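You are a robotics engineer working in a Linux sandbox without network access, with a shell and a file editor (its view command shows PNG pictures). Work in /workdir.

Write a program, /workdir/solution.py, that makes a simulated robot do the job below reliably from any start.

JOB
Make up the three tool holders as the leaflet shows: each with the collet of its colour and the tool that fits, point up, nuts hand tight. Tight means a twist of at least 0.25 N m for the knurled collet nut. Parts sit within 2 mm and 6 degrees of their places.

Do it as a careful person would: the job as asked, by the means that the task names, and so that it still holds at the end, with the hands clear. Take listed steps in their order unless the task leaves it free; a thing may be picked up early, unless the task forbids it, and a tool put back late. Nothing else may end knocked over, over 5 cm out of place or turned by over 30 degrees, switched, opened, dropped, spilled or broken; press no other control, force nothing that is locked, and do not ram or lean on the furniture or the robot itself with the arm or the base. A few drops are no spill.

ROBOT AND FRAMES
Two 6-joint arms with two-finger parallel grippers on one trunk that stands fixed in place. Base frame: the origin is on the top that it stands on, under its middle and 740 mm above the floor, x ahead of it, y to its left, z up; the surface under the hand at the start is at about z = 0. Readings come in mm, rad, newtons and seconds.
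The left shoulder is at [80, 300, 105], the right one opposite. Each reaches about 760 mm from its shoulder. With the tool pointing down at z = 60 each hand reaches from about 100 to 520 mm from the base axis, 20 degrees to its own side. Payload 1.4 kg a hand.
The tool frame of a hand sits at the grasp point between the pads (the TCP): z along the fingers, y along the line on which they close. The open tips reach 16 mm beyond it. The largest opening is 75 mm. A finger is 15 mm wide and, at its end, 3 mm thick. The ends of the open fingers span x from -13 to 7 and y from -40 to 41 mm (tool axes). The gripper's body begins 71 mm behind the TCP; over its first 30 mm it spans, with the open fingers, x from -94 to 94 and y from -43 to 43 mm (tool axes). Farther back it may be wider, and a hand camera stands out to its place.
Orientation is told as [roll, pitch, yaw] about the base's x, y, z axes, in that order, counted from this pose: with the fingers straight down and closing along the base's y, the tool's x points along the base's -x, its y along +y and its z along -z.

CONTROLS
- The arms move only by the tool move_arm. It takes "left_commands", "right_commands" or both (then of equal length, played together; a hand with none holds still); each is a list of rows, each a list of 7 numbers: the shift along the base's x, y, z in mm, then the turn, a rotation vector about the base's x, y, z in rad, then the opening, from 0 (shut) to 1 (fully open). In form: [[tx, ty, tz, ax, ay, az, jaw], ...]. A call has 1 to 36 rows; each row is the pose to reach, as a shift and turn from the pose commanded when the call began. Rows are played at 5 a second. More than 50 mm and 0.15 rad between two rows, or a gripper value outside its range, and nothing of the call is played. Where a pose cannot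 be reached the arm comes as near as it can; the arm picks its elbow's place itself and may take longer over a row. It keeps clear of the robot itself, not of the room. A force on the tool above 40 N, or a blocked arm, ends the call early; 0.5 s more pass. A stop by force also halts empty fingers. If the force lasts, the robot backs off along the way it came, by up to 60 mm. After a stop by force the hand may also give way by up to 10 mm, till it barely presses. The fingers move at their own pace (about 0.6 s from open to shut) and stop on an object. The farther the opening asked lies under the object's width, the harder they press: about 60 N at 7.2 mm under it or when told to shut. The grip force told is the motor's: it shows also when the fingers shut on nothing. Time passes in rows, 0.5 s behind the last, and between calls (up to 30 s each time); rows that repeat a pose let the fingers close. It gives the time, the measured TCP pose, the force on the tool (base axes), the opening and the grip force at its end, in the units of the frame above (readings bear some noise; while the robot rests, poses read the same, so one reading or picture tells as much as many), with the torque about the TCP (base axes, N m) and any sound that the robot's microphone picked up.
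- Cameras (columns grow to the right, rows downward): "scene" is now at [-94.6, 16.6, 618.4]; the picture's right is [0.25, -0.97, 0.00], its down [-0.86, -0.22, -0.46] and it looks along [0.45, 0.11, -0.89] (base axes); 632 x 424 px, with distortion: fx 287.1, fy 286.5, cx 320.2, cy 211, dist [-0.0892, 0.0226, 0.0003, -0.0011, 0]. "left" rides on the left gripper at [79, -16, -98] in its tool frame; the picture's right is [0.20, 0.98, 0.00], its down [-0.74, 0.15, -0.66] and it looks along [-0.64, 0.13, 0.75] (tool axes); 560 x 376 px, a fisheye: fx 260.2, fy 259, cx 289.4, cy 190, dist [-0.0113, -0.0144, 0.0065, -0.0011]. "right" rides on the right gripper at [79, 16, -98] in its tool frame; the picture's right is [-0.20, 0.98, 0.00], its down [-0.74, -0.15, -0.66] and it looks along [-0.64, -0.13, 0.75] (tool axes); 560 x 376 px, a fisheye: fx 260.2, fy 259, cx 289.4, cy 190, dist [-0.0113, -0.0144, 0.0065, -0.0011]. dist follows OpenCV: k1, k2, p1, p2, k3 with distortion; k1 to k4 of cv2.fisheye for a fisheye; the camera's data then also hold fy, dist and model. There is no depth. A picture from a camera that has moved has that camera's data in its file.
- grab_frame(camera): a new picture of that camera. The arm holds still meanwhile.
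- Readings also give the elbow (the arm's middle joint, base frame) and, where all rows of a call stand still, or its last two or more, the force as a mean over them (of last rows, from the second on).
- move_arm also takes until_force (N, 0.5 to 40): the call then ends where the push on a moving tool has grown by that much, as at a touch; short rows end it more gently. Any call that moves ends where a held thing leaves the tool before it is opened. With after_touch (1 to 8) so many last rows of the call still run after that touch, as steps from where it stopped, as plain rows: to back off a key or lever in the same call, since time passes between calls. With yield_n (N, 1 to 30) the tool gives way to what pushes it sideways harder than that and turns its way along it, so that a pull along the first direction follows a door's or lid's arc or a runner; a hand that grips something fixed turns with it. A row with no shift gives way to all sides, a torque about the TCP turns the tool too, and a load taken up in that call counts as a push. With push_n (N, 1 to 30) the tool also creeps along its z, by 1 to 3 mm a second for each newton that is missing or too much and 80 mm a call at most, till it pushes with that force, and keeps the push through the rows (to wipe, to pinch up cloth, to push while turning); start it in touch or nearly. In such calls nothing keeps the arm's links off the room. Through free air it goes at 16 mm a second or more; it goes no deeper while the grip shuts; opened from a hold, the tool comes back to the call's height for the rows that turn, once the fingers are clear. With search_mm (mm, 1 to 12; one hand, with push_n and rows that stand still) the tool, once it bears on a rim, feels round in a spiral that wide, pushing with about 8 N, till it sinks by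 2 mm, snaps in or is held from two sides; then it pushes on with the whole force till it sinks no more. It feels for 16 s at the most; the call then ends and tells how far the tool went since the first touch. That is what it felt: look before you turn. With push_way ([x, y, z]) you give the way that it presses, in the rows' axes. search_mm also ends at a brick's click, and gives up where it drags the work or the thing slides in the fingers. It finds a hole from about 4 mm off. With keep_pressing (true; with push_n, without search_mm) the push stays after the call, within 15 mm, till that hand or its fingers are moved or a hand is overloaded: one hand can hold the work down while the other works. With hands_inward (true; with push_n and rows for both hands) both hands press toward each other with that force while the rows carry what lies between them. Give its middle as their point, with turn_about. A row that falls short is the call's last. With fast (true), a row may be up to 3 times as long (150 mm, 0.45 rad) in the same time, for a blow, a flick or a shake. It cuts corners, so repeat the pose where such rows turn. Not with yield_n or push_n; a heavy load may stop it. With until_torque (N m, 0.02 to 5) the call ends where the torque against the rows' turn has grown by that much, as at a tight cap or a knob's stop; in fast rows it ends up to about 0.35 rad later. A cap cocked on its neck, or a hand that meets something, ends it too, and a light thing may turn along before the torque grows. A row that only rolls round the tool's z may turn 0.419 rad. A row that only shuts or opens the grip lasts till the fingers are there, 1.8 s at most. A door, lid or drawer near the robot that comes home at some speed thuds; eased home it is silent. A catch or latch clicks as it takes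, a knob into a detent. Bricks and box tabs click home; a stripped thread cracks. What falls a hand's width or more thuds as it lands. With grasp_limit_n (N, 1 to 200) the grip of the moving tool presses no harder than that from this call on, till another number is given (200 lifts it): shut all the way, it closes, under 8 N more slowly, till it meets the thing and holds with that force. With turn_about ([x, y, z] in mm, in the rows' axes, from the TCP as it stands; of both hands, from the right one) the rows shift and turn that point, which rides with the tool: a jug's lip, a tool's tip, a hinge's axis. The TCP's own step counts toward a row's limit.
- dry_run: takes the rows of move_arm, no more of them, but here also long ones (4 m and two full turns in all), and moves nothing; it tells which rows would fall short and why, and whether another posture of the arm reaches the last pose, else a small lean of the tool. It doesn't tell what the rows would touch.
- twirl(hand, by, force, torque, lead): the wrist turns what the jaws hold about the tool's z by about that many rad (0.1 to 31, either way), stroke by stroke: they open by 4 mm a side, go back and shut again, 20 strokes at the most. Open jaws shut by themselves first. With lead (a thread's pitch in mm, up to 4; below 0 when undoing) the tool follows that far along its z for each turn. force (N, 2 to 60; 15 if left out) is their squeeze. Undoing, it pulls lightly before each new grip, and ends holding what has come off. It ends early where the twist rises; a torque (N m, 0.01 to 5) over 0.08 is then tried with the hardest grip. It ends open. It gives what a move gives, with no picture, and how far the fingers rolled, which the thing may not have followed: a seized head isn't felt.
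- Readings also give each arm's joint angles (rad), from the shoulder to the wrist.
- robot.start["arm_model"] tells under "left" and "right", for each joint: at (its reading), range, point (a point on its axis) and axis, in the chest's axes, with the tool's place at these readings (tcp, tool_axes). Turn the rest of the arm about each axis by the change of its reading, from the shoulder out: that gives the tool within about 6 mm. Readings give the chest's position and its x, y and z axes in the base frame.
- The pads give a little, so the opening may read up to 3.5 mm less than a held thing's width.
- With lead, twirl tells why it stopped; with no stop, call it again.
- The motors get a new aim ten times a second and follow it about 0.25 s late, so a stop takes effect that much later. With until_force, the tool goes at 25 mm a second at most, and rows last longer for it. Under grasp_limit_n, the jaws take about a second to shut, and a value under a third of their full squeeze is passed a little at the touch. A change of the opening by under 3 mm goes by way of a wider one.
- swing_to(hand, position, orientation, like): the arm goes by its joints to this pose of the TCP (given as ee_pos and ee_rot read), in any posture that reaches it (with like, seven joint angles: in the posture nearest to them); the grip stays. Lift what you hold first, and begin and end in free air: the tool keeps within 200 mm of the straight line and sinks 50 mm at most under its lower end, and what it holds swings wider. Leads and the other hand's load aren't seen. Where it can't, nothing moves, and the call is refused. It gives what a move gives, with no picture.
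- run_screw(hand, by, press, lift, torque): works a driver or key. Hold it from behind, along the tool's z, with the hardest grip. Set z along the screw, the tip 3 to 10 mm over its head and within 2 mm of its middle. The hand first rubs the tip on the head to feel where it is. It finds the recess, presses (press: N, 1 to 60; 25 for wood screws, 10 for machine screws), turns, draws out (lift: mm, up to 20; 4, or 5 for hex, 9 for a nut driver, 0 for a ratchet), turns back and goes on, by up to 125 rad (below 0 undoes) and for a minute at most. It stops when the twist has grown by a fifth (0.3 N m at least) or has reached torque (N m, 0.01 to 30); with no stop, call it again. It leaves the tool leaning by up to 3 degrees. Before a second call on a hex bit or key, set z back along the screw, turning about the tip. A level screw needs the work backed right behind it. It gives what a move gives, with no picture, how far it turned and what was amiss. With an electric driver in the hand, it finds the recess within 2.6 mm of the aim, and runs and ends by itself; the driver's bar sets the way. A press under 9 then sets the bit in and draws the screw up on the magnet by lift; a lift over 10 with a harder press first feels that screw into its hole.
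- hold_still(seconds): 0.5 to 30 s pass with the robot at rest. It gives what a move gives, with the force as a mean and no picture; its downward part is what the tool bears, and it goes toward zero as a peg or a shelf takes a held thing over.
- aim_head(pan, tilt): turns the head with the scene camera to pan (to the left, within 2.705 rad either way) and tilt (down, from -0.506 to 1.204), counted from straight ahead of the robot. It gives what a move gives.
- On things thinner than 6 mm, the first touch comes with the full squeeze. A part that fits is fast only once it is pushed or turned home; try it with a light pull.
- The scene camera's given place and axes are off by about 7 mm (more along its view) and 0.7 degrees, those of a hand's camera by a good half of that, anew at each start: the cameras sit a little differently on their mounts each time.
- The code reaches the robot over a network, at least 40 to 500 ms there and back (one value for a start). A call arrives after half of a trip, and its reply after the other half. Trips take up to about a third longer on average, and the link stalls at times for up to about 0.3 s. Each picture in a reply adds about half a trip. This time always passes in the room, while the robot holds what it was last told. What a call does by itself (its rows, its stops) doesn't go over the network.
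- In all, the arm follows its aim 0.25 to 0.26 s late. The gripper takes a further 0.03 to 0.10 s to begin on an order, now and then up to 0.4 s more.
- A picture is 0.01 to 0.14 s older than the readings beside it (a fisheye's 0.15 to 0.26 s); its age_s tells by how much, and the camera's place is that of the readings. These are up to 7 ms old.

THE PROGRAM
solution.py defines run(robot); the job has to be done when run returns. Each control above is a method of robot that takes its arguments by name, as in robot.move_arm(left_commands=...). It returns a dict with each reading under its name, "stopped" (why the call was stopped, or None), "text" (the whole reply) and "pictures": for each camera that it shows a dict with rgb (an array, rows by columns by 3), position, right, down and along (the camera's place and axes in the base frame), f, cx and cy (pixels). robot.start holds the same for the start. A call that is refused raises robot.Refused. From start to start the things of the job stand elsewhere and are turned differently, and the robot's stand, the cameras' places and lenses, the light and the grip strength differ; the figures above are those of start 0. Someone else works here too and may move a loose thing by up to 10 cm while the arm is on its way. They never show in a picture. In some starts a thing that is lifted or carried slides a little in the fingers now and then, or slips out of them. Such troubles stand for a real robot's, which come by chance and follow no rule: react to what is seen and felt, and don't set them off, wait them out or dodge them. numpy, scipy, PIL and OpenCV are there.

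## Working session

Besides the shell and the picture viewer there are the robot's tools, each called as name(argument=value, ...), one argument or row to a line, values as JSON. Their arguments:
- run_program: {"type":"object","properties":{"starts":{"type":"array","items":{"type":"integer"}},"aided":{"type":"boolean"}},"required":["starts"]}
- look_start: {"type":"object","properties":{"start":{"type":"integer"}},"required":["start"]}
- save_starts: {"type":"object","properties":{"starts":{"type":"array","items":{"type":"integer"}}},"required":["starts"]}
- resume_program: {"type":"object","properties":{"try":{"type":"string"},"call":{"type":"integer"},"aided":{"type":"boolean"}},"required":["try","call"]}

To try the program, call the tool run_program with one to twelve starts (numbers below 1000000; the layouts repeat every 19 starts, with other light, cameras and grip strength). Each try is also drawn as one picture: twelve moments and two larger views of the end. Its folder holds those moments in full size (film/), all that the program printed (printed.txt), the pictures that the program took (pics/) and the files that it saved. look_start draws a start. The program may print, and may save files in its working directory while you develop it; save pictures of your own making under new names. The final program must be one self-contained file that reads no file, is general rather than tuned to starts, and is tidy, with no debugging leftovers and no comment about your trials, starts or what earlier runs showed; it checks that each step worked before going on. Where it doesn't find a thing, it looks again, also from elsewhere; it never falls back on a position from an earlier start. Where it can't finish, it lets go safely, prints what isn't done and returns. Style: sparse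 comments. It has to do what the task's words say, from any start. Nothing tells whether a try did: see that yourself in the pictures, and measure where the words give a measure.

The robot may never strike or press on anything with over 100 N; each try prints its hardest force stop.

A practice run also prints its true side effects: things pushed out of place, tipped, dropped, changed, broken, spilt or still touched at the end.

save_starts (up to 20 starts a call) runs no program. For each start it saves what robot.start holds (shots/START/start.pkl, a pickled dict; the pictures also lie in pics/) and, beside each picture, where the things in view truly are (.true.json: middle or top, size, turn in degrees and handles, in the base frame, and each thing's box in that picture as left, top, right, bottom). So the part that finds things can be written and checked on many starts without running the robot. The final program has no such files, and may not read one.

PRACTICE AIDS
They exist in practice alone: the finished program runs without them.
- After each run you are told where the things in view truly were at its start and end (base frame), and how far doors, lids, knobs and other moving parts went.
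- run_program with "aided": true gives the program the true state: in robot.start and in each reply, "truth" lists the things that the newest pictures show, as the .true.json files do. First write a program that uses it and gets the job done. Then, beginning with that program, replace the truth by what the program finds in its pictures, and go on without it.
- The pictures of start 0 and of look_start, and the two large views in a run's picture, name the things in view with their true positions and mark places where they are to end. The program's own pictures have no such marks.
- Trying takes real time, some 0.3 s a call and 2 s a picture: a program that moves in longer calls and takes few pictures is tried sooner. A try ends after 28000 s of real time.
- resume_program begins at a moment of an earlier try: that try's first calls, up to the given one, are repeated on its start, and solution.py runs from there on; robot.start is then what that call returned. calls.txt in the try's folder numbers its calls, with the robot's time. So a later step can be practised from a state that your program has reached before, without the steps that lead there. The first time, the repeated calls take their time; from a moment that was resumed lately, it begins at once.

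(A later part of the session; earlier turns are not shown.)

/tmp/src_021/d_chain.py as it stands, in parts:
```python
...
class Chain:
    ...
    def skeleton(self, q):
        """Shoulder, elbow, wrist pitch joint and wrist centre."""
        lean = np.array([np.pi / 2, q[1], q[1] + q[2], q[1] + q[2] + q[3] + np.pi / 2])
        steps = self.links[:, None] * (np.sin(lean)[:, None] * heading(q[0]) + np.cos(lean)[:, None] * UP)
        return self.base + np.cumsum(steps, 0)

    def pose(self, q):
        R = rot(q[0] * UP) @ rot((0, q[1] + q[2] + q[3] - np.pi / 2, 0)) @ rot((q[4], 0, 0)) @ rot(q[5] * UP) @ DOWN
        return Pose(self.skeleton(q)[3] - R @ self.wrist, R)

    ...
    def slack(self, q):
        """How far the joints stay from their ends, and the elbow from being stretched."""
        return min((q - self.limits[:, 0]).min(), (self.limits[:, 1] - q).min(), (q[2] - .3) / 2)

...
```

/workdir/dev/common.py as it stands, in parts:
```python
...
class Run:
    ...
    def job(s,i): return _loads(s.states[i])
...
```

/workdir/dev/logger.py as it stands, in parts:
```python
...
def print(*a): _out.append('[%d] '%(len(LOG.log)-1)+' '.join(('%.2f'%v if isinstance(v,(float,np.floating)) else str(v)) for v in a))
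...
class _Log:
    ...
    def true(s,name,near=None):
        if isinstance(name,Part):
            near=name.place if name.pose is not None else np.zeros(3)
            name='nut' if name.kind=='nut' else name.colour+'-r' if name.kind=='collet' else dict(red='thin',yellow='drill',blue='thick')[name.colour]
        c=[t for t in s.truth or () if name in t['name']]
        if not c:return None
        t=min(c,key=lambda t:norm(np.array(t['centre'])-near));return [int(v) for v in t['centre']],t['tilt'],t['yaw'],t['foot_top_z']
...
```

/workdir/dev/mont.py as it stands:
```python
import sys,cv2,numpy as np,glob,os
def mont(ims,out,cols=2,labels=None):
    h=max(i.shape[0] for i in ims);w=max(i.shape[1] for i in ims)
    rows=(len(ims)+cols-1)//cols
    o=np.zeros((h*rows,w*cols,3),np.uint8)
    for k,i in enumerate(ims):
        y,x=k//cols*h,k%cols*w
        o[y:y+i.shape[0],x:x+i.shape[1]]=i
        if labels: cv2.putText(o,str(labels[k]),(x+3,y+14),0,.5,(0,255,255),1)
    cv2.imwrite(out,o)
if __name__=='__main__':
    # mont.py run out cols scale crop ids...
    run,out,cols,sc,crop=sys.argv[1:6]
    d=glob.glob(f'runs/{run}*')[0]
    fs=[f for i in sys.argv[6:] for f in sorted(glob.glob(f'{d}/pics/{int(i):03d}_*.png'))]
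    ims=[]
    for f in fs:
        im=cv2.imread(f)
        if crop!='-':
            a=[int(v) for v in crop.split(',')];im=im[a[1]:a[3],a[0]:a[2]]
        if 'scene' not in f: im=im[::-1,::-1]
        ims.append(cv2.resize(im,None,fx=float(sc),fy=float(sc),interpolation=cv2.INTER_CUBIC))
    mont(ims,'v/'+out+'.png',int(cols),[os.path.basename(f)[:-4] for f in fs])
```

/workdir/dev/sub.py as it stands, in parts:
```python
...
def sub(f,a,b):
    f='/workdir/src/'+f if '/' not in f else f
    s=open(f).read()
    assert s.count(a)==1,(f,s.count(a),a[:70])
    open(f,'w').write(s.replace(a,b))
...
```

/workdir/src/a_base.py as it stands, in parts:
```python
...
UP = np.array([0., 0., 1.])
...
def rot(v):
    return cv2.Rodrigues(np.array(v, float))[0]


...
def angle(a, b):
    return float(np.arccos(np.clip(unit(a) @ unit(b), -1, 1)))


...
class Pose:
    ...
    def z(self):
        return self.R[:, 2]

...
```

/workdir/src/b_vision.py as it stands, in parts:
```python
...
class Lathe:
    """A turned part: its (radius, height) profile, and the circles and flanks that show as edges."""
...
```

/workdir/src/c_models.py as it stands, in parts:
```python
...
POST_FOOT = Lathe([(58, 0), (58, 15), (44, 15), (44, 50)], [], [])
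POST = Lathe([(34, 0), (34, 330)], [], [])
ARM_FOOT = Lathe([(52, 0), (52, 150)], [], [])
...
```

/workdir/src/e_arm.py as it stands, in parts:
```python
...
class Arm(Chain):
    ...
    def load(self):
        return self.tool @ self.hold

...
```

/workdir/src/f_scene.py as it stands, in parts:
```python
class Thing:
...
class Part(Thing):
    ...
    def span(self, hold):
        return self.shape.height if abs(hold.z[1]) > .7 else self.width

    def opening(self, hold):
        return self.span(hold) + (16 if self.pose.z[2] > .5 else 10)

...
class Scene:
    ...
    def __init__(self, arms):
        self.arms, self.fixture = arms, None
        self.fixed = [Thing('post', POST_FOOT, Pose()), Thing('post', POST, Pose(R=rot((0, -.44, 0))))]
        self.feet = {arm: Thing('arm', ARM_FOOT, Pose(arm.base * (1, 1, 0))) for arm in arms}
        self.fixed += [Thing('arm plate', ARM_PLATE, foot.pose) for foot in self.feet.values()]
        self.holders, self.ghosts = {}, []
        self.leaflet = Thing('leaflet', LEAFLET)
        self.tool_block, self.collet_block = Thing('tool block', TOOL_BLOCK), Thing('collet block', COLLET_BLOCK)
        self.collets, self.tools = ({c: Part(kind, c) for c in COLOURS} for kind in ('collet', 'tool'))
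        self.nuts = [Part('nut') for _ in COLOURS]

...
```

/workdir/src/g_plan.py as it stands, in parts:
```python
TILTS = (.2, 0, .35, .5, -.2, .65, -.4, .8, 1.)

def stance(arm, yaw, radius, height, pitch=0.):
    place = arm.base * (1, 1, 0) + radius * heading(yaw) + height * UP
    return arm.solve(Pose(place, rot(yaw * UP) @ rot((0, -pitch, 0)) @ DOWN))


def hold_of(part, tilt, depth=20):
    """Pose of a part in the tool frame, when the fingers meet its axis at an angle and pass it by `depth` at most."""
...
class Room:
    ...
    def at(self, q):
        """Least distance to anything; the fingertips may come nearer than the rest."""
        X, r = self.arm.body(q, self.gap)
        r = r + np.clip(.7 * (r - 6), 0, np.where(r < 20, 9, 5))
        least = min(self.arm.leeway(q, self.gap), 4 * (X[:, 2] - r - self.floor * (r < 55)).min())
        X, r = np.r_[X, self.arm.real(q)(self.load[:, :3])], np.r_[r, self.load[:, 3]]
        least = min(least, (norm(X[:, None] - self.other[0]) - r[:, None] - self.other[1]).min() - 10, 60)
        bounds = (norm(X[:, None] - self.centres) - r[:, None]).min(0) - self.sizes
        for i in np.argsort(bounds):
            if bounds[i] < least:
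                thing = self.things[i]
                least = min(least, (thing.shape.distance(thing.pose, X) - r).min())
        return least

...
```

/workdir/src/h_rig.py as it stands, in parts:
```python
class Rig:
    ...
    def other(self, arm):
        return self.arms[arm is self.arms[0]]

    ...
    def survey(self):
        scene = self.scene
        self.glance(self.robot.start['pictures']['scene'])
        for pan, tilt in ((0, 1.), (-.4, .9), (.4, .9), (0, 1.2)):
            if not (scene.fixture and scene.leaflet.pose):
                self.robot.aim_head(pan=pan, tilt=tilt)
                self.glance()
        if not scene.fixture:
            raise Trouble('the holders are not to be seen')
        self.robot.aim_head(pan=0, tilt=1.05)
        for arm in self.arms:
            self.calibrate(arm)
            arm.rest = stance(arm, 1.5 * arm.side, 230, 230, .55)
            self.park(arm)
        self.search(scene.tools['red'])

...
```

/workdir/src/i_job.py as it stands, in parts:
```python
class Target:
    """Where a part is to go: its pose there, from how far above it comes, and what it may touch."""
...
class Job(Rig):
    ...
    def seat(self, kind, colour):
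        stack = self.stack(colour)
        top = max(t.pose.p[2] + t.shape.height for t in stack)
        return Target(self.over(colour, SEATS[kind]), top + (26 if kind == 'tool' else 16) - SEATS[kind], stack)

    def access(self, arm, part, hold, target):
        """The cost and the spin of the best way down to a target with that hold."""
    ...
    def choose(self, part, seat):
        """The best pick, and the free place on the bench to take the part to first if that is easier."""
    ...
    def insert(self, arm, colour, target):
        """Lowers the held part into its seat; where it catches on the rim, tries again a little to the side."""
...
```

```bash
cd /workdir; cat dev/logger.py dev/common.py dev/state.py dev/m.py dev/p dev/sub.py dev/t_plan.py dev/x_slip.py; ls runs runs/022* | head -60; ls shots
```

```text
import pickle as _pk, traceback as _tb, time as _tm, builtins as _bi, io as _io, base64 as _b64
_out=[]
def print(*a): _out.append('[%d] '%(len(LOG.log)-1)+' '.join(('%.2f'%v if isinstance(v,(float,np.floating)) else str(v)) for v in a))
def _named():
    N={k:v for k,v in globals().items() if isinstance(v,(Lathe,Prism)) or (isinstance(v,type) and v.__module__==Pose.__module__)}
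    N.update({'C'+k:v for k,v in COLLETS.items()});N.update({'T'+k:v for k,v in TOOLS.items()});N['robot']=globals().get('LOG');return N
def _dumps(o):
    I={id(v):k for k,v in _named().items()};b=_io.BytesIO()
    class P(_pk.Pickler):
        def persistent_id(s,o):return I.get(id(o))
    P(b).dump(o);return b.getvalue()
def _loads(b):
    N=_named()
    class U(_pk.Unpickler):
        def persistent_load(s,k):return N[k]
    return U(_io.BytesIO(b)).load()
class _Log:
    def __init__(s,r): s._r=r;s.start=r.start;s.Refused=r.Refused;s.log=[('start',None,r.start)];s.truth=r.start.get('truth');s.T={};s.extra=[];s.states={};s.job=None
    def __getattr__(s,n):
        f=getattr(s._r,n)
        def g(**k):
            if s.job is not None:s.states[len(s.log)-1]=_dumps(s.job)
            t=_tm.time()
            try:o=f(**k)
            except s.Refused as e:
                s.log.append((n,k,{'text':'REFUSED '+str(e)}));print('REFUSED',e);raise
            s.log.append((n,k,o));s.T.setdefault(n,[]).append(_tm.time()-t)
            if n=='grab_frame' and o.get('truth'):s.truth=o['truth']
            if n!='grab_frame' and s.note():print('  >',s.note())
            return o
        return g
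    def note(s):
        return ' | '.join(l for l in s.log[-1][2]['text'].split('\n') if l.strip() and not l.startswith(('left_','right_','chest','head','t:')) and 'joints allow' not in l)
    def true(s,name,near=None):
        if isinstance(name,Part):
            near=name.place if name.pose is not None else np.zeros(3)
            name='nut' if name.kind=='nut' else name.colour+'-r' if name.kind=='collet' else dict(red='thin',yellow='drill',blue='thick')[name.colour]
        c=[t for t in s.truth or () if name in t['name']]
        if not c:return None
        t=min(c,key=lambda t:norm(np.array(t['centre'])-near));return [int(v) for v in t['centre']],t['tilt'],t['yaw'],t['foot_top_z']
_run=run
_init=Job.__init__
def _init2(s,r):_init(s,r);LOG.job=s
Job.__init__=_init2
def run(robot):
    global LOG
    LOG=r=_Log(robot);np.set_printoptions(suppress=True,linewidth=170,precision=2);t=_tm.time()
    try:
        if '_STATE' in globals():
            job=_loads(_b64.b64decode(_STATE));r.job=job
            for a in job.arms:a.note(robot.start)
            resumed(job)
        else:_run(r)
    except Exception:print(_tb.format_exc());_bi.print('CRASH')
    finally:
        _bi.print('\n'.join(l for l in _out if any(w in l for w in ('TROUBLE','SLID','Not done','Stopped early','TIGHT')))[:900])
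        print('wall',_tm.time()-t,'cpu',_tm.process_time(),{k:(len(v),round(sum(v))) for k,v in r.T.items()})
        _pk.dump(r.log,open('log.pkl','wb'));open('log.txt','w').write('\n'.join(_out)+'\n');_pk.dump((r.extra,r.states),open('extra.pkl','wb'))
def _off(s,part,pose):
    t=s.true(part)
    if t is None or s.job is None:return ''
    if not hasattr(s.job,'F'):
        m=[t for t in s.start.get('truth') or () if 'magn' in t['name']]
        if not m:return ''
        s.job.F=np.array(m[0]['centre'])*(1,1,0)-(360,460,0)
    e=s.job.scene.fixture.local(pose(UP*part.shape.height/2))+s.job.F-t[0]
    return 'err %s true %s tilt %s'%(e.round(1),t[0],t[1])
_Log.off=_off
def resumed(job):
    job.work()
    for arm in job.arms:job.park(arm)
_reg=Scene.register
def _reg2(s,pic,doubt):
    g=pic.pose;c=_reg(s,pic,doubt);d=g.to(pic.pose);print('look' if pic.fisheye else 'glance',pic.fit.score,int(pic.fit.count),d[0].round(1),np.degrees(d[1]).round(1));return c
Scene.register=_reg2
import glob,pickle,sys,os,json
os.chdir('/workdir');sys.path.insert(0,'dev')
for f in sorted(glob.glob('src/*.py')): exec(compile(open(f).read(),f,'exec'))
from mont import mont
np.set_printoptions(suppress=True,linewidth=170,precision=2)
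def shots(run):
    L=pickle.load(open(sorted(glob.glob(f'runs/{run}*'))[0]+'/log.pkl','rb'));last={};out=[]
    for i,(n,k,o) in enumerate(L):
        if 'left_ee_pos' in o: last=o
        if n=='grab_frame': out.append((i,k['camera'],o['pictures'][k['camera']],last,o.get('truth')))
    return L[0][2],out
def draw(pic,uvs,scale=3,box=None,cols=((0,0,255),(0,255,0),(255,0,255),(0,255,255)),flip=True):
    if box is None:
        a=np.vstack(uvs);lo=np.maximum(a.min(0)-10,0).astype(int);hi=(a.max(0)+10).astype(int);box=(*lo,*hi)
    im=pic.rgb[box[1]:box[3],box[0]:box[2],::-1].astype(np.uint8)
    if scale>20: scale=scale/max(im.shape[:2])
    im=cv2.resize(im,None,fx=scale,fy=scale,interpolation=cv2.INTER_CUBIC)
    for uv,c in zip(uvs,cols*9):
        for p in (uv-box[:2]+.5)*scale-.5: cv2.circle(im,(int(round(p[0])),int(round(p[1]))),1 if scale>2.5 else 0,c,-1)
    return im[::-1,::-1].copy() if flip and pic.fisheye else im
class Run:
    "a logged try, with the program's state before each call"
    def __init__(s,run,extra=None):
        s.dir=sorted(glob.glob(f'runs/{run}*'))[0];s.L=pickle.load(open(s.dir+'/log.pkl','rb'));s.extra,s.states=pickle.load(open(s.dir+'/extra.pkl','rb'))
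    def job(s,i): return _loads(s.states[i])
    def pic(s,i):
        "picture of call i, posed with the state after it"
        n,k,o=s.L[i];c=k['camera'];pic=Picture(o['pictures'][c]);J=s.job(i if i in s.states else i-1)
        if c!='scene':
            a=J.arms[HANDS.index(c)];pic.pose=a.tool@a.mount();pic.free[grown(gripper_mask(pic,a.mount(),a.gap),3)]=0
            J.scene.hide_arms(pic,[b for b in J.arms if b is not a]);return pic,J,a
        J.scene.hide_arms(pic,J.arms);return pic,J,None
    def truth(s,i,name,near=0):
        c=[t for t in s.L[i][2].get('truth',()) if name in t['name']]
        return min(c,key=lambda t:norm(np.array(t['centre'])-near)) if c else None
import io as _io,pickle as _pk
_s=open('dev/logger.py').read();exec(_s[_s.index('def _named'):_s.index('class _Log')])
LOG=None
if 0:
    class Job:pass
def drop_pics(d):
    for i,c,data,state in d['P']:
        pic=Picture(data);J=_loads(state)
        if c!='scene':
            a=J.arms[HANDS.index(c)];a.track(pic.given@a.given_mount.inv());pic.pose=a.tool@a.mount();pic.free[grown(gripper_mask(pic,a.mount(),a.gap),3)]=0
            J.scene.hide_arms(pic,[b for b in J.arms if b is not a])
        else:J.scene.hide_arms(pic,J.arms);J.scene.register(pic,J.HEAD_DOUBT)
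        yield i,pic,J,J.scene.fixture(np.array(d['T']['centre'])-d['F'])
TRIED=[]
def upgrade(J):
    for p in J.scene.parts:
        n=Part(p.kind,p.colour)
        for k in ('tint','waist','tilts'):setattr(p,k,getattr(n,k))
    return J
# state.py run call  -> /tmp/state.py to be added to a build
import sys,glob,pickle,base64
ex,st=pickle.load(open(sorted(glob.glob(f'/workdir/runs/{sys.argv[1]}*'))[0]+'/extra.pkl','rb'))
open('/tmp/state.py','w').write('_STATE=%r\n'%base64.b64encode(st[int(sys.argv[2])]))
# m.py run cols scale crop|- calls...  -> v/m.png (pictures by call number)
import sys,pickle,glob,cv2,numpy as np
sys.path.insert(0,'/workdir/dev');from mont import mont
run,cols,sc,crop=sys.argv[1:5];L=pickle.load(open(sorted(glob.glob(f'/workdir/runs/{run}*'))[0]+'/log.pkl','rb'));ims=[]
for i in sys.argv[5:]:
    n,k,o=L[int(i)];c=k['camera'] if k else 'scene';im=np.array(o['pictures'][c]['rgb'],np.uint8)[...,::-1]
    if c!='scene':im=im[::-1,::-1]
    if crop!='-':a=[int(v) for v in crop.split(',')];im=im[a[1]:a[3],a[0]:a[2]]
    ims.append(cv2.resize(im,None,fx=float(sc),fy=float(sc),interpolation=cv2.INTER_CUBIC if float(sc)>1 else cv2.INTER_AREA))
mont(ims,'/workdir/v/m.png',int(cols),sys.argv[5:])
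#!/bin/bash
awk -F'[][]' -v a=$2 -v b=$3 '$2>=a && $2<=b' /workdir/runs/$1/log.txt | grep -v -E "${4:-zzzz}" | sed 's/ for the / /;s/ holder / /' | cut -c1-170
import sys
def sub(f,a,b):
    f='/workdir/src/'+f if '/' not in f else f
    s=open(f).read()
    assert s.count(a)==1,(f,s.count(a),a[:70])
    open(f,'w').write(s.replace(a,b))
def cut(f,a,z,b):
    "replace from the start of a up to (not including) z; z=None: to the end"
    f='/workdir/src/'+f if '/' not in f else f
    s=open(f).read()
    assert s.count(a)==1,(f,s.count(a),a[:70])
    i=s.index(a);j=len(s) if z is None else s.index(z,i+1)
    open(f,'w').write(s[:i]+b+s[j:])
exec(open('/workdir/dev/common.py').read())
import time
class Fake:
    def __init__(s,st):s.start=st
def setup(s):
    d=pickle.load(open(f'shots/{s}/start.pkl','rb'));T=json.load(open(f'shots/{s}/pics/000_scene.true.json'))['things']
    J=Job(Fake(d));S=J.scene;g=lambda n:[t for t in T if n in t['name']]
    P=lambda t,a=0:Pose(np.array(t['centre'])*(1,1,0),rot(UP*np.radians(t['yaw']+90)*a))
    S.fixture=Pose(P(g('magn')[0]).p-(360,460,0));poses=holder_poses(S.fixture)
    S.holders={c:Thing(c,HOLDER,p) for c,p in zip(COLOURS,poses)};S.fixed+=[Thing('plate',PLATE,S.fixture)]+[Thing('lug',LUG,p@Pose((34,0,0))) for p in poses]
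    S.leaflet.pose=P(g('leaflet')[0],1)@Pose((-96,0,0));S.tool_block.pose=P(g('tool block')[0],1);S.collet_block.pose=P(g('collet block')[0],1)
    for c,n in zip(COLOURS,('thin','drill','thick')):S.collets[c].pose=P(g(c+'-r')[0]);S.tools[c].pose=P(g(n)[0]).moved(4*UP) if g(n) else None
    for t in S.tools.values():
        if t.pose is None:t.pose=Pose([p for p in S.tool_block.pose(TOOL_SLOTS) if all(u.pose is None or norm(u.pose.p-p)>9 for u in S.tools.values())][0])
    for n,t in zip(S.nuts,g('nut')):n.pose=P(t)
    for a in J.arms:a.given_mount=Pose((79,-16*np.sign(a.base[1]),-98))
    return J
if __name__=='__main__':
  for s in map(int,sys.argv[1:]) if sys.argv[1:] else range(19):
    t0=time.time();J=setup(s);S=J.scene;o=[]
    def drive(arm,q,gap=None):
        path=Room(S,arm,max(gap or 0,arm.gap)).route(arm.q,q,25 if arm.views else 45);n=len(arm.paced(path,35));arm.q=q;arm.aim=arm.pose(q);arm.gap=gap or arm.gap
        if n>42:o.append(f'<long {n}>')
    J.drive=drive
    def at(arm,pose):arm.q=arm.solve(pose);arm.aim=arm.pose(arm.q)
    try:
        for arm in J.arms:
            def look(arm):
                arm.views+=1
                if len(sys.argv)==2:print(arm.q)
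                class P:anchored=False
                return P
            J.look=look;J.calibrate(arm)
            arm.rest=stance(arm,1.5*np.sign(arm.base[1]),230,230,.55);J.park(arm)
        for kind,c in product(SEATS,COLOURS):
            parts=S.loose(dict(collet=[S.collets[c]],tool=[S.tools[c]],nut=S.nuts)[kind])
            part=J.share(parts,c)
            def pick(part,arm,hold,spin):
                g=hand_at(part.pose.moved(40*UP),spin,hold);J.travel(arm,arm.solve(g),part.width+18)
                o.append(f'{arm.name[0]}{np.arctan2(-hold.z[0],-hold.z[2]):.2f}:{J.access(arm,part,hold,Target(part.pose))[0]:.1f}'.replace('0.','.'));arm.held,arm.hold,arm.gap=part,hold,part.width
            def down(arm,t):
                co,sp=J.access(arm,arm.held,arm.hold,t);J.travel(arm,arm.solve(hand_at(t.pose.moved(t.rise*UP),sp,arm.hold)));arm.held.pose=t.pose;arm.held=None
                if not t.skip:o.append('>%d,%d>'%tuple(t.pose.p[:2]))
                if co>.5:o.append('(%.1f)'%co)
            J.pick,J.set_down=pick,down
            for k in range(3):
                if not any(a.held for a in J.arms):J.fetch(part,J.seat(kind,c))
            down([a for a in J.arms if a.held][0],J.seat(kind,c))
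            part.pose,part.holder=J.over(c,SEATS[kind]),c
            if kind=='nut':a,h,f,l=J.strokes(part);o.append(f'[{a.name[0]}{angle(h.z,-UP):.2f} {f-l:.1f}]'.replace('0.','.'))
    except Trouble as e:o.append('TROUBLE '+str(e))
    print(s,*o,round(time.time()-t0))

# practice only: lets parts fall early in their first travel, and leaves out the tightening
_play=Arm.play;_fell=set();_rng=[]
_P=dict(collet=1.,tool=.45,nut=.8)
def _play2(s,path,gap=None,**o):
    if not _rng:_rng.append(np.random.default_rng(int(abs(s.robot.start['left_ee_pos'][2]*1000+s.robot.start['right_ee_pos'][0]*10))+_SEED))
    r=_rng[0]
    if s.held and id(s.held) not in _fell and len(path)>4 and norm(s.pose(path[-1]).p[:2]-s.aim.p[:2])>30:
        _fell.add(id(s.held))
        if r.random()<_P[s.held.kind]:
            part=s.held;n=min(int(r.integers(0,6)),len(path))
            if n:_play(s,path[:n])
            s.held=None;s.grip(part.width+12);s.held=part;print('DROP',part.name,n,s.load.p)
            s.grip(0)
    return _play(s,path,gap,**o)
Arm.play=_play2
Job.tighten=lambda s,nut:s.tight.add(nut.holder)
_SEED=0
runs:
002_start1
003_start1
004_start1
004_start8
005_start8
006_start8
007_start8
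008_start8
009_start8
010_start8
011_start0
011_start13
011_start8
011_start9
012_start13
013_start9
014_start0
015_start0
016_start6
016_start9
017_start10
017_start12
017_start15
017_start19
017_start2
017_start20
017_start25
017_start28
017_start3
017_start4
017_start5
017_start7
018_start11
018_start14
018_start16
018_start17
018_start18
018_start20
018_start23
018_start28
018_start34
018_start44
018_start5
018_start8
019_start28
019_start33
020_start20
020_start30
020_start35
020_start36
020_start37
020_start42
020_start47
020_start5
020_start52
020_start53
020_start63
020_start8
021_start0
0
1
10
11
12
13
14
15
16
17
18
2
3
4
5
6
7
8
9
```

```bash
cd /workdir; cp -r src /tmp/src_022; (timeout 550 python3 dev/t_plan.py 0 1 2 3 4 5 6 7 8 > /tmp/p1.txt 2>&1 &); timeout 550 python3 dev/t_plan.py 9 10 11 12 13 14 15 16 17 18 > /tmp/p2.txt 2>&1; sleep 5; cat /tmp/p1.txt /tmp/p2.txt
```

```text
0 l.20:.0 l.20:.0 l.20:.0 r.80:.2 l.50:.1 r.35:.0 l.20:.4 [l.00 2.8] l.35:.3 [l.20 2.8] r.35:.3 [l.20 2.7] 16
1 r.20:.0 r.35:.1 r.20:.2 r.35:.2 r.35:.1 r.35:.1 l.35:.3 [r.20 2.7] l.50:.2 [r.00 2.8] r.20:2.4 [r.00 2.8] 19
2 r.20:.0 r.50:.3 r.20:.2 r.35:.2 r.35:.0 r.35:.0 r.35:.3 [r.00 2.8] r.35:.3 [r.00 2.8] r.20:.4 (0.7) [r.00 2.8] 15
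3 l.20:.0 l.50:1.8 r.20:.0 r.35:.2 r.35:.1 r.35:.0 l.35:.3 [l.20 2.7] l.50:.2 [r.00 2.8] r.35:.3 [r.00 2.8] 19
4 l.20:.0 l.50:.0 r.20:.0 r.35:.2 r.35:.0 r.35:.0 l.35:.3 [r.20 2.7] r.20:1.2 [r.00 2.8] r.35:.3 [r.00 2.8] 15
5 r.20:.0 r.50:.0 l.65:.1 r.35:.3 r.35:.0 r.35:.0 l.35:.3 [l.20 2.5] r.35:.3 [r.00 2.8] r.35:.3 [r.00 2.8] 14
6 r.20:.0 r.35:.0 r.20:.1 r.35:.2 r.35:.0 r.35:.0 r.20:.3 [r.00 2.8] r-.20:2.4 >120,-100> r.35:.3 [r.00 2.8] r.35:.3 [r.00 2.8] 22
7 r.20:.2 r.20:.1 r.20:.0 r.35:.2 r.35:.1 r.35:.1 r.65:.2 [r.00 2.8] r.35:.3 [r.00 2.8] r.35:.5 [r.00 2.8] 15
8 l.20:.0 r.20:.0 r.65:.4 r.35:.3 l1.00:1.1 r.35:.1 l.35:.3 [l.20 2.7] r.35:.3 [r.00 2.8] r.35:.3 [r.00 2.8] 14
9 l-.20:.0 l.35:.0 r.20:.0 r.35:.3 l1.00:2.2 r.35:.4 l.35:.3 [l.20 2.8] r.35:.3 [r.00 2.8] r.35:.3 [r.00 2.8] 16
10 l.65:.0 l.50:.0 r.20:.0 r.35:.3 r.35:.4 r.35:.1 l.35:.3 [r.20 2.7] l.50:.2 [r.00 2.8] r.35:.3 [r.00 2.8] 13
11 r.20:.1 r.20:.0 l.80:.1 r.35:.3 r.35:.1 r.35:.1 r.35:.3 [r.20 2.7] r.35:.3 [r.00 2.8] r.35:.3 [r.00 2.8] 14
12 l.20:.1 l.20:.0 l.20:.0 l.80:.7 l.35:.0 l.35:.0 l.35:.3 [l.00 2.8] l-.40:.8 (0.6) [l.20 2.8] r.35:.3 [l.00 2.8] 19
13 r.20:.0 r.20:.0 r.20:.3 r.35:.2 r.35:.0 r.35:.0 l.35:.3 [r.00 2.8] l.65:.2 [r.00 2.8] r.35:1.8 [r.00 2.8] 19
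14 l.35:.0 r.20:.0 r.20:.0 r.35:.2 r.35:.0 r.35:.0 l.35:.3 [r.20 2.8] r.35:.4 [r.00 2.8] r.35:.4 [r.00 2.8] 13
15 r.20:.1 l.50:.0 l.65:.0 r.35:.3 l1.00:1.0 r.35:.2 l.65:.7 [r.20 2.7] r.50:.2 [r.00 2.8] r.35:.3 [r.00 2.8] 16
16 r.20:.1 r.20:.0 r.65:.4 r.35:.3 r.20:.3 (0.6) r.35:.1 r.35:.3 [r.20 2.8] r.35:.3 [r.00 2.8] r.35:.3 [r.00 2.8] 14
17 r.35:1.0 l.50:.0 r.20:.1 r.35:.3 r.35:.1 r.35:.1 l.35:.3 [r.20 2.7] l.50:.2 [r.00 2.8] r.35:.3 [r.00 2.8] 14
18 l.20:.0 r.20:.0 r.20:.0 r.35:.3 r.35:.2 r.35:1.1 l.35:.3 [l.20 2.7] r.35:.3 [r.00 2.8] r.35:.3 [r.00 2.8] 14
```

look_start(
  start=6,
)

```text
t: 0.0
left_ee_pos: [398.2, 296.1, 115.8]
left_ee_rot: [-0.005, 0.01, 0.0]
left_wrist_force: [0.4, -0.5, 0.0]
left_ft_torque: [0.03, 0.0, -0.03]
left_finger_gap: 74.8
left_gripper_force: 0.1
left_joint angles: [0.007, 0.442, 0.0, 1.323, 1.388, 1.566, 0.009]
left_elbow: [192.4, 299.0, 343.2]
right_ee_pos: [397.6, -295.8, 120.1]
right_ee_rot: [0.009, 0.028, 0.0]
right_wrist_force: [-0.4, 0.6, -0.6]
right_ft_torque: [0.0, -0.01, -0.03]
right_finger_gap: 74.9
right_gripper_force: 0.1
right_joint angles: [0.007, 0.457, 0.0, 1.286, 1.426, 1.562, 0.009]
right_elbow: [197.0, -298.9, 339.6]
chest position: [0.0, 0.0, 105.0]
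chest axes: [[1.0, 0.0, 0.0], [0.0, 1.0, 0.0], [0.0, 0.0, 1.0]]
head pan, tilt: [-0.698, 0.953]
pictures: runs/023_start6/pics/000_scene.png, runs/023_start6/pics/000_right.png, runs/023_start6/pics/000_left.png
```

View /workdir/runs/023_start6/pics/000_scene.png

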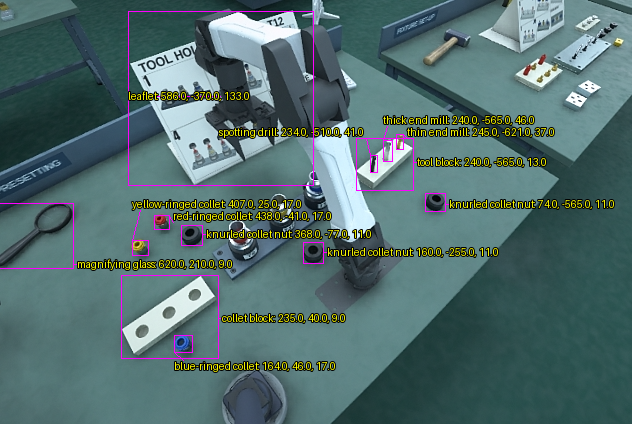

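```bash
cd /workdir; python3 -c "
import json
for s in (6,):
    T=json.load(open(f'shots/{s}/pics/000_scene.true.json'))['things']
    for t in T: print(t['name'],t['centre'],t['yaw'])
"; ls runs | tail -30; grep -h -E "TROUBLE|PLAN" runs/022_start6/log.txt runs/022_start63/log.txt runs/018_start44/log.txt runs/017_start25/log.txt| cut -c1-150
```

```text
red-ringed collet [438.0, -41.0, 17.0] -42.0
thin end mill [245.0, -621.0, 37.0] -84.0
yellow-ringed collet [407.0, 25.0, 17.0] 171.0
spotting drill [234.0, -510.0, 41.0] -84.0
blue-ringed collet [164.0, 46.0, 17.0] -100.0
thick end mill [240.0, -565.0, 46.0] -84.0
knurled collet nut [368.0, -77.0, 11.0] -106.0
knurled collet nut [160.0, -255.0, 11.0] 26.0
knurled collet nut [74.0, -565.0, 11.0] 76.0
leaflet [586.0, -370.0, 133.0] -94.0
magnifying glass [620.0, 210.0, 9.0] -70.0
collet block [235.0, 40.0, 9.0] -90.0
tool block [240.0, -565.0, 13.0] -84.0
020_start42
020_start47
020_start5
020_start52
020_start53
020_start63
020_start8
021_start0
021_start1
021_start10
021_start12
021_start16
021_start2
021_start3
021_start4
021_start6
021_start7
022_start0
022_start1
022_start10
022_start12
022_start15
022_start16
022_start2
022_start3
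022_start4
022_start6
022_start63
022_start7
023_start6
[21] PLAN collet for the red holder 0.01 right 0.20 0.63 [436.91 -30.46   0.08] None
[37] TROUBLE collet red it slipped out of the fingers
[38] PLAN collet for the red holder 2.53 right 1.22 -3.14 [421.55 -35.96   9.47] None
[72] PLAN collet for the yellow holder 0.08 right 0.35 0.84 [407.04  35.51   0.15] None
[86] TROUBLE collet yellow it slipped out of the fingers
[87] PLAN collet for the yellow holder 2.02 right 1.07 -3.14 [394.3   10.08   9.61] None
[127] PLAN collet for the blue holder 0.10 right 0.20 0.42 [163.43  52.34   0.08] None
[141] TROUBLE collet blue it slipped out of the fingers
[142] PLAN collet for the blue holder 2.23 right 1.22 0.00 [189.54  31.37   9.45] None
[176] PLAN tool for the red holder 0.26 right 0.20 -1.05 [ 251.14 -612.05    3.55] None
[189] TROUBLE tool red it slipped out of the fingers
[194] PLAN tool for the red holder 7.93 right 1.79 0.00 [ 328.05 -542.1     3.5 ] [376.5   31.42   3.55]
[222] PLAN tool for the red holder 2.42 left 0.85 -3.14 [376.68  32.11   3.55] None
[259] PLAN tool for the yellow holder 0.08 right 0.35 -1.05 [ 238.93 -502.04    3.94] None
[296] PLAN tool for the blue holder 0.10 right 0.35 -1.05 [ 244.73 -557.11    3.84] None
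[312] TROUBLE tool blue it slipped out of the fingers
[317] PLAN tool for the blue holder 8.70 right 1.79 0.00 [ 285.21 -495.36    5.55] [ 161.5  -100.      5.55]
[337] PLAN tool for the blue holder 3.14 right 1.01 0.00 [161.14 -99.75   5.55] None
[338] TROUBLE tool blue out of reach
[339] PLAN tool for the blue holder 3.85 left 0.85 -3.14 [161.14 -99.75   5.55] [360.  60.   0.]
[342] TROUBLE tool blue out of reach
[343] PLAN tool for the blue holder 3.81 right 0.91 -3.14 [161.14 -99.75   5.55] [ 120. -100.    0.]
[346] TROUBLE tool blue it is not where it was
[414] TROUBLE tool blue the tool for the blue holder is nowhere to be seen
[415] PLAN nut 0.33 right 0.20 0.21 [367.59 -67.7    0.03] None
[448] TROUBLE nut yellow it is out of reach
[449] PLAN nut 4.81 left 2.12 -0.42 [ 143.91 -235.89   20.41] [355.     8.66  20.8 ]
[451] TROUBLE nut yellow out of reach
[452] PLAN nut 6.76 left 2.12 -0.42 [ 143.91 -235.89   20.41] [355.     8.66  20.8 ]
[453] TROUBLE nut yellow out of reach
[454] PLAN nut 8.76 left 2.12 -0.42 [ 143.91 -235.89   20.41] [355.     8.66  20.8 ]
[456] TROUBLE nut yellow it stands elsewhere
[457] TROUBLE nut yellow it is out of reach
[458] TROUBLE nut yellow it is out of reach
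[459] TROUBLE nut yellow it is out of reach
[460] TROUBLE nut yellow it is out of reach
[471] PLAN tool for the blue holder 3.88 left 1.01 0.00 [ 164.93 -103.26    5.88] [360.  80.   0.]
[480] TROUBLE tool blue out of reach
[481] PLAN tool for the blue holder 5.13 right 1.01 0.00 [ 164.69 -102.73    5.54] None
[486] TROUBLE tool blue it is not where it was
[498] PLAN tool for the blue holder 5.76 left 0.79 -3.14 [ 164.52 -104.04    5.36] [120.  80.   0.]
[502] TROUBLE tool blue it is not where it was
[570] TROUBLE tool blue the tool for the blue holder is nowhere to be seen
[571] TROUBLE nut yellow it is out of reach
[572] PLAN nut 7.27 right 2.12 -0.42 [ 144.13 -235.15   20.31] [355.    71.34  20.8 ]
[574] TROUBLE nut yellow out of reach
[575] PLAN nut 8.34 left 2.12 -0.42 [ 144.13 -235.15   20.31] [355.     8.66  20.8 ]
[578] TROUBLE nut yellow it stands elsewhere
[579] TROUBLE nut yellow it is out of reach
[580] TROUBLE nut yellow it is out of reach
[581] TROUBLE nut yellow it is out of reach
[582] TROUBLE nut yellow it is out of reach
[583] PLAN nut 0.29 right 0.35 -1.47 [  80.09 -561.74    0.13] None
[598] TROUBLE nut yellow it slipped out of the fingers
[21] PLAN collet for the red holder 0.01 right 0.20 0.63 [427.72 -51.26   0.22] None
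[36] TROUBLE collet red it slipped out of the fingers
[37] PLAN collet for the red holder 4.60 right 1.44 -3.14 [410.07 -59.63   9.41] [333.88  24.04   9.5 ]
[39] TROUBLE collet red it is not where it was
[40] PLAN collet for the red holder 1.06 right 0.20 0.42 [382.65 -75.78   0.04] None
[42] TROUBLE collet red it is not where it was
[43] PLAN collet for the red holder 4.45 left 1.44 -2.93 [411.73 -59.97   9.42] [306.12 155.96   9.5 ]
[65] PLAN collet for the red holder 0.35 left 0.78 0.00 [305.18 156.49   9.5 ] None
[98] PLAN collet for the yellow holder 0.07 right 0.20 0.84 [396.75  16.44   0.34] None
[113] TROUBLE collet yellow it slipped out of the fingers
[114] PLAN collet for the yellow holder 1.12 left 1.07 0.00 [393.9    8.98   9.5 ] None
[150] PLAN collet for the blue holder 0.10 right 0.20 0.42 [155.86  36.85   0.04] None
[167] TROUBLE collet blue it slipped out of the fingers
[170] PLAN collet for the blue holder 0.13 right 0.20 0.42 [157.19  36.36   0.11] None
[202] PLAN tool for the red holder 0.27 right 0.35 -1.05 [ 242.34 -639.87    3.34] None
[215] TROUBLE tool red it slipped out of the fingers
[220] PLAN tool for the red holder 0.12 right 0.20 -0.42 [ 293.25 -576.8    -0.41] None
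[266] PLAN tool for the yellow holder 0.08 right 0.35 -1.05 [ 223.8  -518.01    7.88] None
[298] PLAN tool for the blue holder 0.11 right 0.35 -1.05 [ 229.24 -574.8     3.99] None
[326] PLAN nut 0.39 right 0.20 0.21 [358.32 -87.02  -0.12] None
[340] TROUBLE nut red it slipped out of the fingers
[341] PLAN nut 1.27 right 0.20 0.21 [ 318.71 -114.96    0.19] None
[366] TROUBLE nut yellow it is out of reach
[367] TROUBLE nut yellow it is out of reach
[368] TROUBLE nut yellow it is out of reach
[369] PLAN nut 4.62 left 1.87 -0.42 [ 133.2  -253.32   20.53] [335.     8.66  20.8 ]
[373] TROUBLE nut yellow it is not where it was
[374] PLAN nut 0.23 right 0.35 -1.47 [  69.19 -580.42    0.34] None
[392] TROUBLE nut yellow it slipped out of the fingers
[393] PLAN nut 0.51 left 0.91 0.00 [111.4  514.57  20.86] None
[396] TROUBLE nut yellow it is not where it was
[397] PLAN nut 0.32 right 0.35 -1.47 [  62.19 -587.88    0.06] None
[411] TROUBLE nut yellow it slipped out of the fingers
[412] PLAN nut 5.13 left 2.12 -0.42 [ 136.27 -248.99   20.45] [335.     8.66  20.8 ]
[415] TROUBLE nut yellow it is not where it was
[416] PLAN nut 0.23 right 0.35 -1.47 [  74.6  -608.36    0.35] None
[444] TROUBLE nut yellow it is out of reach
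[445] TROUBLE nut yellow it is out of reach
[446] TROUBLE nut yellow it is out of reach
[447] PLAN nut 4.90 right 1.57 2.72 [ 138.06 -246.99   20.37] [335.     8.66  20.8 ]
[450] TROUBLE nut yellow it is not where it was
[454] PLAN nut 0.47 left 0.91 0.00 [133.99 511.17  20.72] None
[456] TROUBLE nut yellow it is not where it was
[457] PLAN nut 2.47 left 2.53 -2.93 [ 25.43 559.72  22.19] [355.13  88.43  24.28]
[459] TROUBLE nut yellow it is not where it was
[460] TROUBLE nut yellow it is out of reach
[461] PLAN nut 6.60 right 2.12 -0.42 [ 135.02 -250.47   20.52] [355.    71.34  20.8 ]
[464] TROUBLE nut yellow it is not where it was
[21] PLAN collet for the red holder 0.01 right 0.20 0.63 [438.03 -41.83   0.25] None
[23] TROUBLE collet red it is not where it was
[26] PLAN collet for the red holder 0.25 right 0.50 0.42 [521.53 -52.91   0.24] None
[58] PLAN collet for the yellow holder 0.07 right 0.20 0.84 [406.82  23.08   0.11] None
[97] PLAN collet for the blue holder 0.09 right 0.20 0.42 [164.36  43.1    0.08] None
[183] TROUBLE tool red it is nowhere to be seen
[240] TROUBLE tool yellow it is nowhere to be seen
[297] TROUBLE tool blue it is nowhere to be seen
[354] TROUBLE tool red it is nowhere to be seen
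[411] TROUBLE tool yellow it is nowhere to be seen
[468] TROUBLE tool blue it is nowhere to be seen
[21] PLAN collet for the red holder 0.01 right 0.20 0.63 [440.   -43.57  -0.05] None
[47] PLAN collet for the yellow holder 0.08 right 0.20 0.84 [409.3   22.14   0.17] None
[82] PLAN collet for the blue holder 0.18 right 0.20 2.51 [166.43  44.58   0.07] None
[113] PLAN tool for the red holder 0.27 right 0.35 1.05 [239.67 -24.18   3.24] None
[115] TROUBLE tool red it is not where it was
[119] PLAN tool for the red holder 0.27 right 0.35 -1.05 [ 244.45 -623.85    4.19] None
[160] PLAN tool for the yellow holder 0.08 right 0.35 -1.05 [ 233.26 -511.57    4.25] None
[210] PLAN tool for the blue holder 0.10 right 0.35 -1.05 [ 240.21 -567.04    3.8 ] None
[243] PLAN nut 0.25 right 0.20 0.21 [369.84 -79.25   0.26] None
[343] PLAN nut 4.11 right 0.20 1.47 [ 160.88 -256.03    0.02] [ 120. -100.    0.]
[348] TROUBLE nut yellow out of reach
[349] PLAN nut 5.57 right 0.40 1.68 [ 160.81 -256.48   -1.08] None
[354] TROUBLE nut yellow out of reach
[355] PLAN nut 7.46 right 0.20 1.47 [ 160.79 -256.53   -0.55] [ 120. -100.    0.]
[360] TROUBLE nut yellow out of reach
[361] PLAN nut 8.82 right 0.40 1.68 [ 160.8  -256.47   -0.85] None
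[366] TROUBLE nut yellow out of reach
[367] PLAN nut 10.74 right 0.20 1.47 [ 160.79 -256.55   -0.7 ] [ 120. -100.    0.]
[368] TROUBLE nut yellow out of reach
[369] PLAN nut 12.07 right 0.40 1.68 [ 160.79 -256.55   -0.7 ] None
[375] TROUBLE nut yellow out of reach
[376] PLAN nut 14.04 right 0.20 1.47 [ 160.71 -256.62   -0.46] [ 120. -100.    0.]
[381] TROUBLE nut yellow out of reach
[382] PLAN nut 15.35 right 0.40 1.68 [ 160.81 -256.43   -1.03] None
[387] TROUBLE nut yellow out of reach
[388] PLAN nut 0.49 right 0.35 -1.47 [  73.15 -570.07   -0.37] None
```

```bash
cd /workdir; cat > /tmp/a.py <<'E'
exec(open('/workdir/dev/common.py').read())
for r,i in (('022_start6',447),('022_start63',365),('020_start63',300)):
    R=Run(r);J=R.job(i)
    for a in J.arms:print(r,a.name,a.base,a.error[6:9],np.degrees(a.error[:6]),a.rest,a.skeleton(a.rest)[:2].ravel())
    print(J.scene.fixture.p,[n.pose.p for n in J.scene.nuts if n.pose])
print(a.limits,a.links,a.wrist)
for rad,h,p in ((230,230,.55),(300,230,.55),(340,230,.55),(380,230,.55),(340,260,.8),(300,200,.1)):
    q=stance(a,1.5*a.side,rad,h,p);print(rad,h,p,q,a.skeleton(q).ravel(),a.slack(q))
E
python3 /tmp/a.py; grep -h -A3 "out of reach" runs/018_start44/log.txt | grep ">" | cut -c1-300 | head -5
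```

```text
022_start6 left [ 60. 300. 105.] [5.37 8.67 2.52] [ 0.79  0.43  0.35  2.   -0.33 -0.2 ] [ 1.49 -0.43  1.53 -0.13  0.01 -0.01] [ 61.57 319.94 105.    52.9  209.97 344.91]
022_start6 right [  60. -300.  105.] [11.41  5.3  -4.85] [ 1.    0.35 -0.6   2.72 -0.41 -1.36] [-1.57 -0.4   1.51 -0.14  0.02  0.07] [  60.1  -320.    105.     59.6  -218.33  348.73]
[ 261.59 -241.91    0.  ] [array([ 161.42, -248.48,    0.21]), array([ 260.3 , -141.91,   95.  ]), array([  79.15, -558.53,   -0.02])]
022_start63 left [ 60.1 300.  105. ] [ 4.47 -6.    0.75] [-0.25  0.33 -0.06  2.5  -0.36 -0.13] [ 1.51 -0.39  1.52 -0.16  0.01 -0.  ] [ 61.4  319.96 105.    54.89 219.9  349.23]
022_start63 right [  60.1 -300.   105. ] [ 0.   -8.4  -1.17] [ 0.1   0.33  0.32  1.96 -0.53 -1.16] [-1.47 -0.43  1.53 -0.12 -0.01 -0.  ] [  62.04 -319.91  105.     51.35 -210.09  344.93]
[ 250.45 -258.77    0.  ] [array([ 150.85, -264.13,   -0.13]), array([ 250.57, -158.77,   95.  ]), array([  63.56, -574.48,    0.12])]
020_start63 left [ 60.1 300.  105. ] [ 3.   -7.42  0.11] [-0.23  0.07  0.3   2.33  0.03 -0.24] [ 1.51 -0.38  1.51 -0.16  0.   -0.  ] [ 61.37 319.96 105.    55.13 222.06 350.1 ]
020_start63 right [  60.1 -300.   105. ] [-0.1  -8.34 -1.51] [ 0.12  0.48  0.36  1.82 -0.5  -1.21] [-1.48 -0.43  1.53 -0.12 -0.01  0.  ] [  61.92 -319.92  105.     51.95 -211.    345.37]
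[ 250.45 -258.77    0.  ] [array([577.21, 261.05,  -0.33]), array([ 251.25, -258.05,   95.24]), array([  62.86, -574.08,   -2.17])]
[[-2.58  3.02]
 [-1.54  2.06]
 [-0.2   2.81]
 [-2.87  0.2 ]
 [-1.54  1.54]
 [-2.06  2.06]] [ 20.   264.09 252.19  73.95] [ -44.03   -0.03 -166.36]
230 230 0.55 [-1.47 -0.44  1.53 -0.12 -0.03  0.  ] [  62.17 -319.89  105.     50.46 -207.39  343.64   73.53 -429.09  461.6    77.87 -470.82  400.71] 0.3214967988444027
300 230 0.55 [-1.48 -0.2   1.37 -0.2  -0.02  0.01] [  61.96 -319.91  105.     57.03 -267.23  363.73   78.65 -498.21  462.62   82.58 -540.13  401.83] 0.40783234998877815
340 230 0.55 [-1.48 -0.06  1.24 -0.22 -0.02  0.01] [  61.89 -319.92  105.     60.54 -304.87  368.65   81.48 -537.67  463.32   85.27 -579.69  402.59] 0.42732449781874576
380 230 0.55 [-1.48  0.09  1.08 -0.22 -0.02  0.02] [  61.84 -319.93  105.     64.02 -344.87  367.9    84.28 -577.11  464.1    87.95 -619.22  403.43] 0.39221278349031186
340 260 0.8 [-1.48 -0.25  1.4  -0.44 -0.03  0.02] [  61.99 -319.91  105.     55.85 -255.12  360.94   77.56 -484.41  463.66   82.85 -540.17  415.38] 0.5501429761555059
300 200 0.1 [-1.49  0.19  1.04  0.19 -0.02  0.01] [  61.81 -319.93  105.     66.02 -369.09  364.44   86.28 -605.52  449.83   87.23 -616.59  376.72] 0.010415520814620521
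```

```bash
cd /workdir; cat > /tmp/e.py <<'E'
import sys;sys.path.insert(0,'/workdir/dev')
from sub import *
sub('g_plan.py','TILTS = (.2, 0, .35, .5, -.2, .65, -.4, .8, 1.)','TILTS = (.2, 0, .35, .5, -.2, .65, -.4, .8, -.55, .9, 1.)')
sub('g_plan.py','self.other[1]).min() - 10, 60)','self.other[1]).min() - 20, 60)')
sub('h_rig.py','1.5 * arm.side, 230, 230, .55','1.5 * arm.side, 370, 230, .55')
sub('f_scene.py',"return self.span(hold) + (16 if self.pose.z[2] > .5 else 10)","return self.span(hold) + (13 if self.pose.z[2] > .5 else 10)")
sub('c_models.py','POST = Lathe([(34, 0), (34, 330)], [], [])','POST = Lathe([(44, 0), (44, 330)], [], [])\nMAST = Lathe([(60, 0), (60, 370)], [], [])')
sub('f_scene.py',"""Thing('post', POST, Pose(R=rot((0, -.44, 0))))]
""","""Thing('post', POST, Pose(R=rot((0, -.44, 0)))),
                      Thing('post', MAST, Pose((-130, 0, 280)))]
""")
sub('/workdir/dev/t_plan.py','230,230,.55','370,230,.55')
E
python3 /tmp/e.py; cat > /tmp/a.py <<'E'
exec(open('/workdir/dev/common.py').read())
for r,i in (('022_start6',447),('022_start63',365)):
    R=Run(r);J=R.job(i);S=J.scene
    S.fixed.append(Thing('post', MAST, Pose((-130, 0, 280))))
    for a in J.arms:a.rest=stance(a,1.5*a.side,370,230,.55);a.shunned=[]
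    n=S.nuts[0]
    for arm in J.arms:
        print(r,arm.name,[(t,*np.round(J.access(arm,n,hold_of(n,t),Target(n.level)),1)) for t in sorted(TILTS) if J.access(arm,n,hold_of(n,t),Target(n.level))[0]<99])
    c,p,s=J.choose(n,J.seat('nut','yellow'));print(c,p[0] and (p[0].name,angle(p[1].z,-UP),p[2]),s and s.pose.p)
E
python3 /tmp/a.py | sed 's/np.float64//g'
```

```text
022_start6 left [(0.8, (2.1), (-1.9))]
022_start6 right []
4.020648751225304 ('left', 0.8000000000019426, (-1.8849555921538759)) None
022_start63 left []
022_start63 right []
inf None None
```

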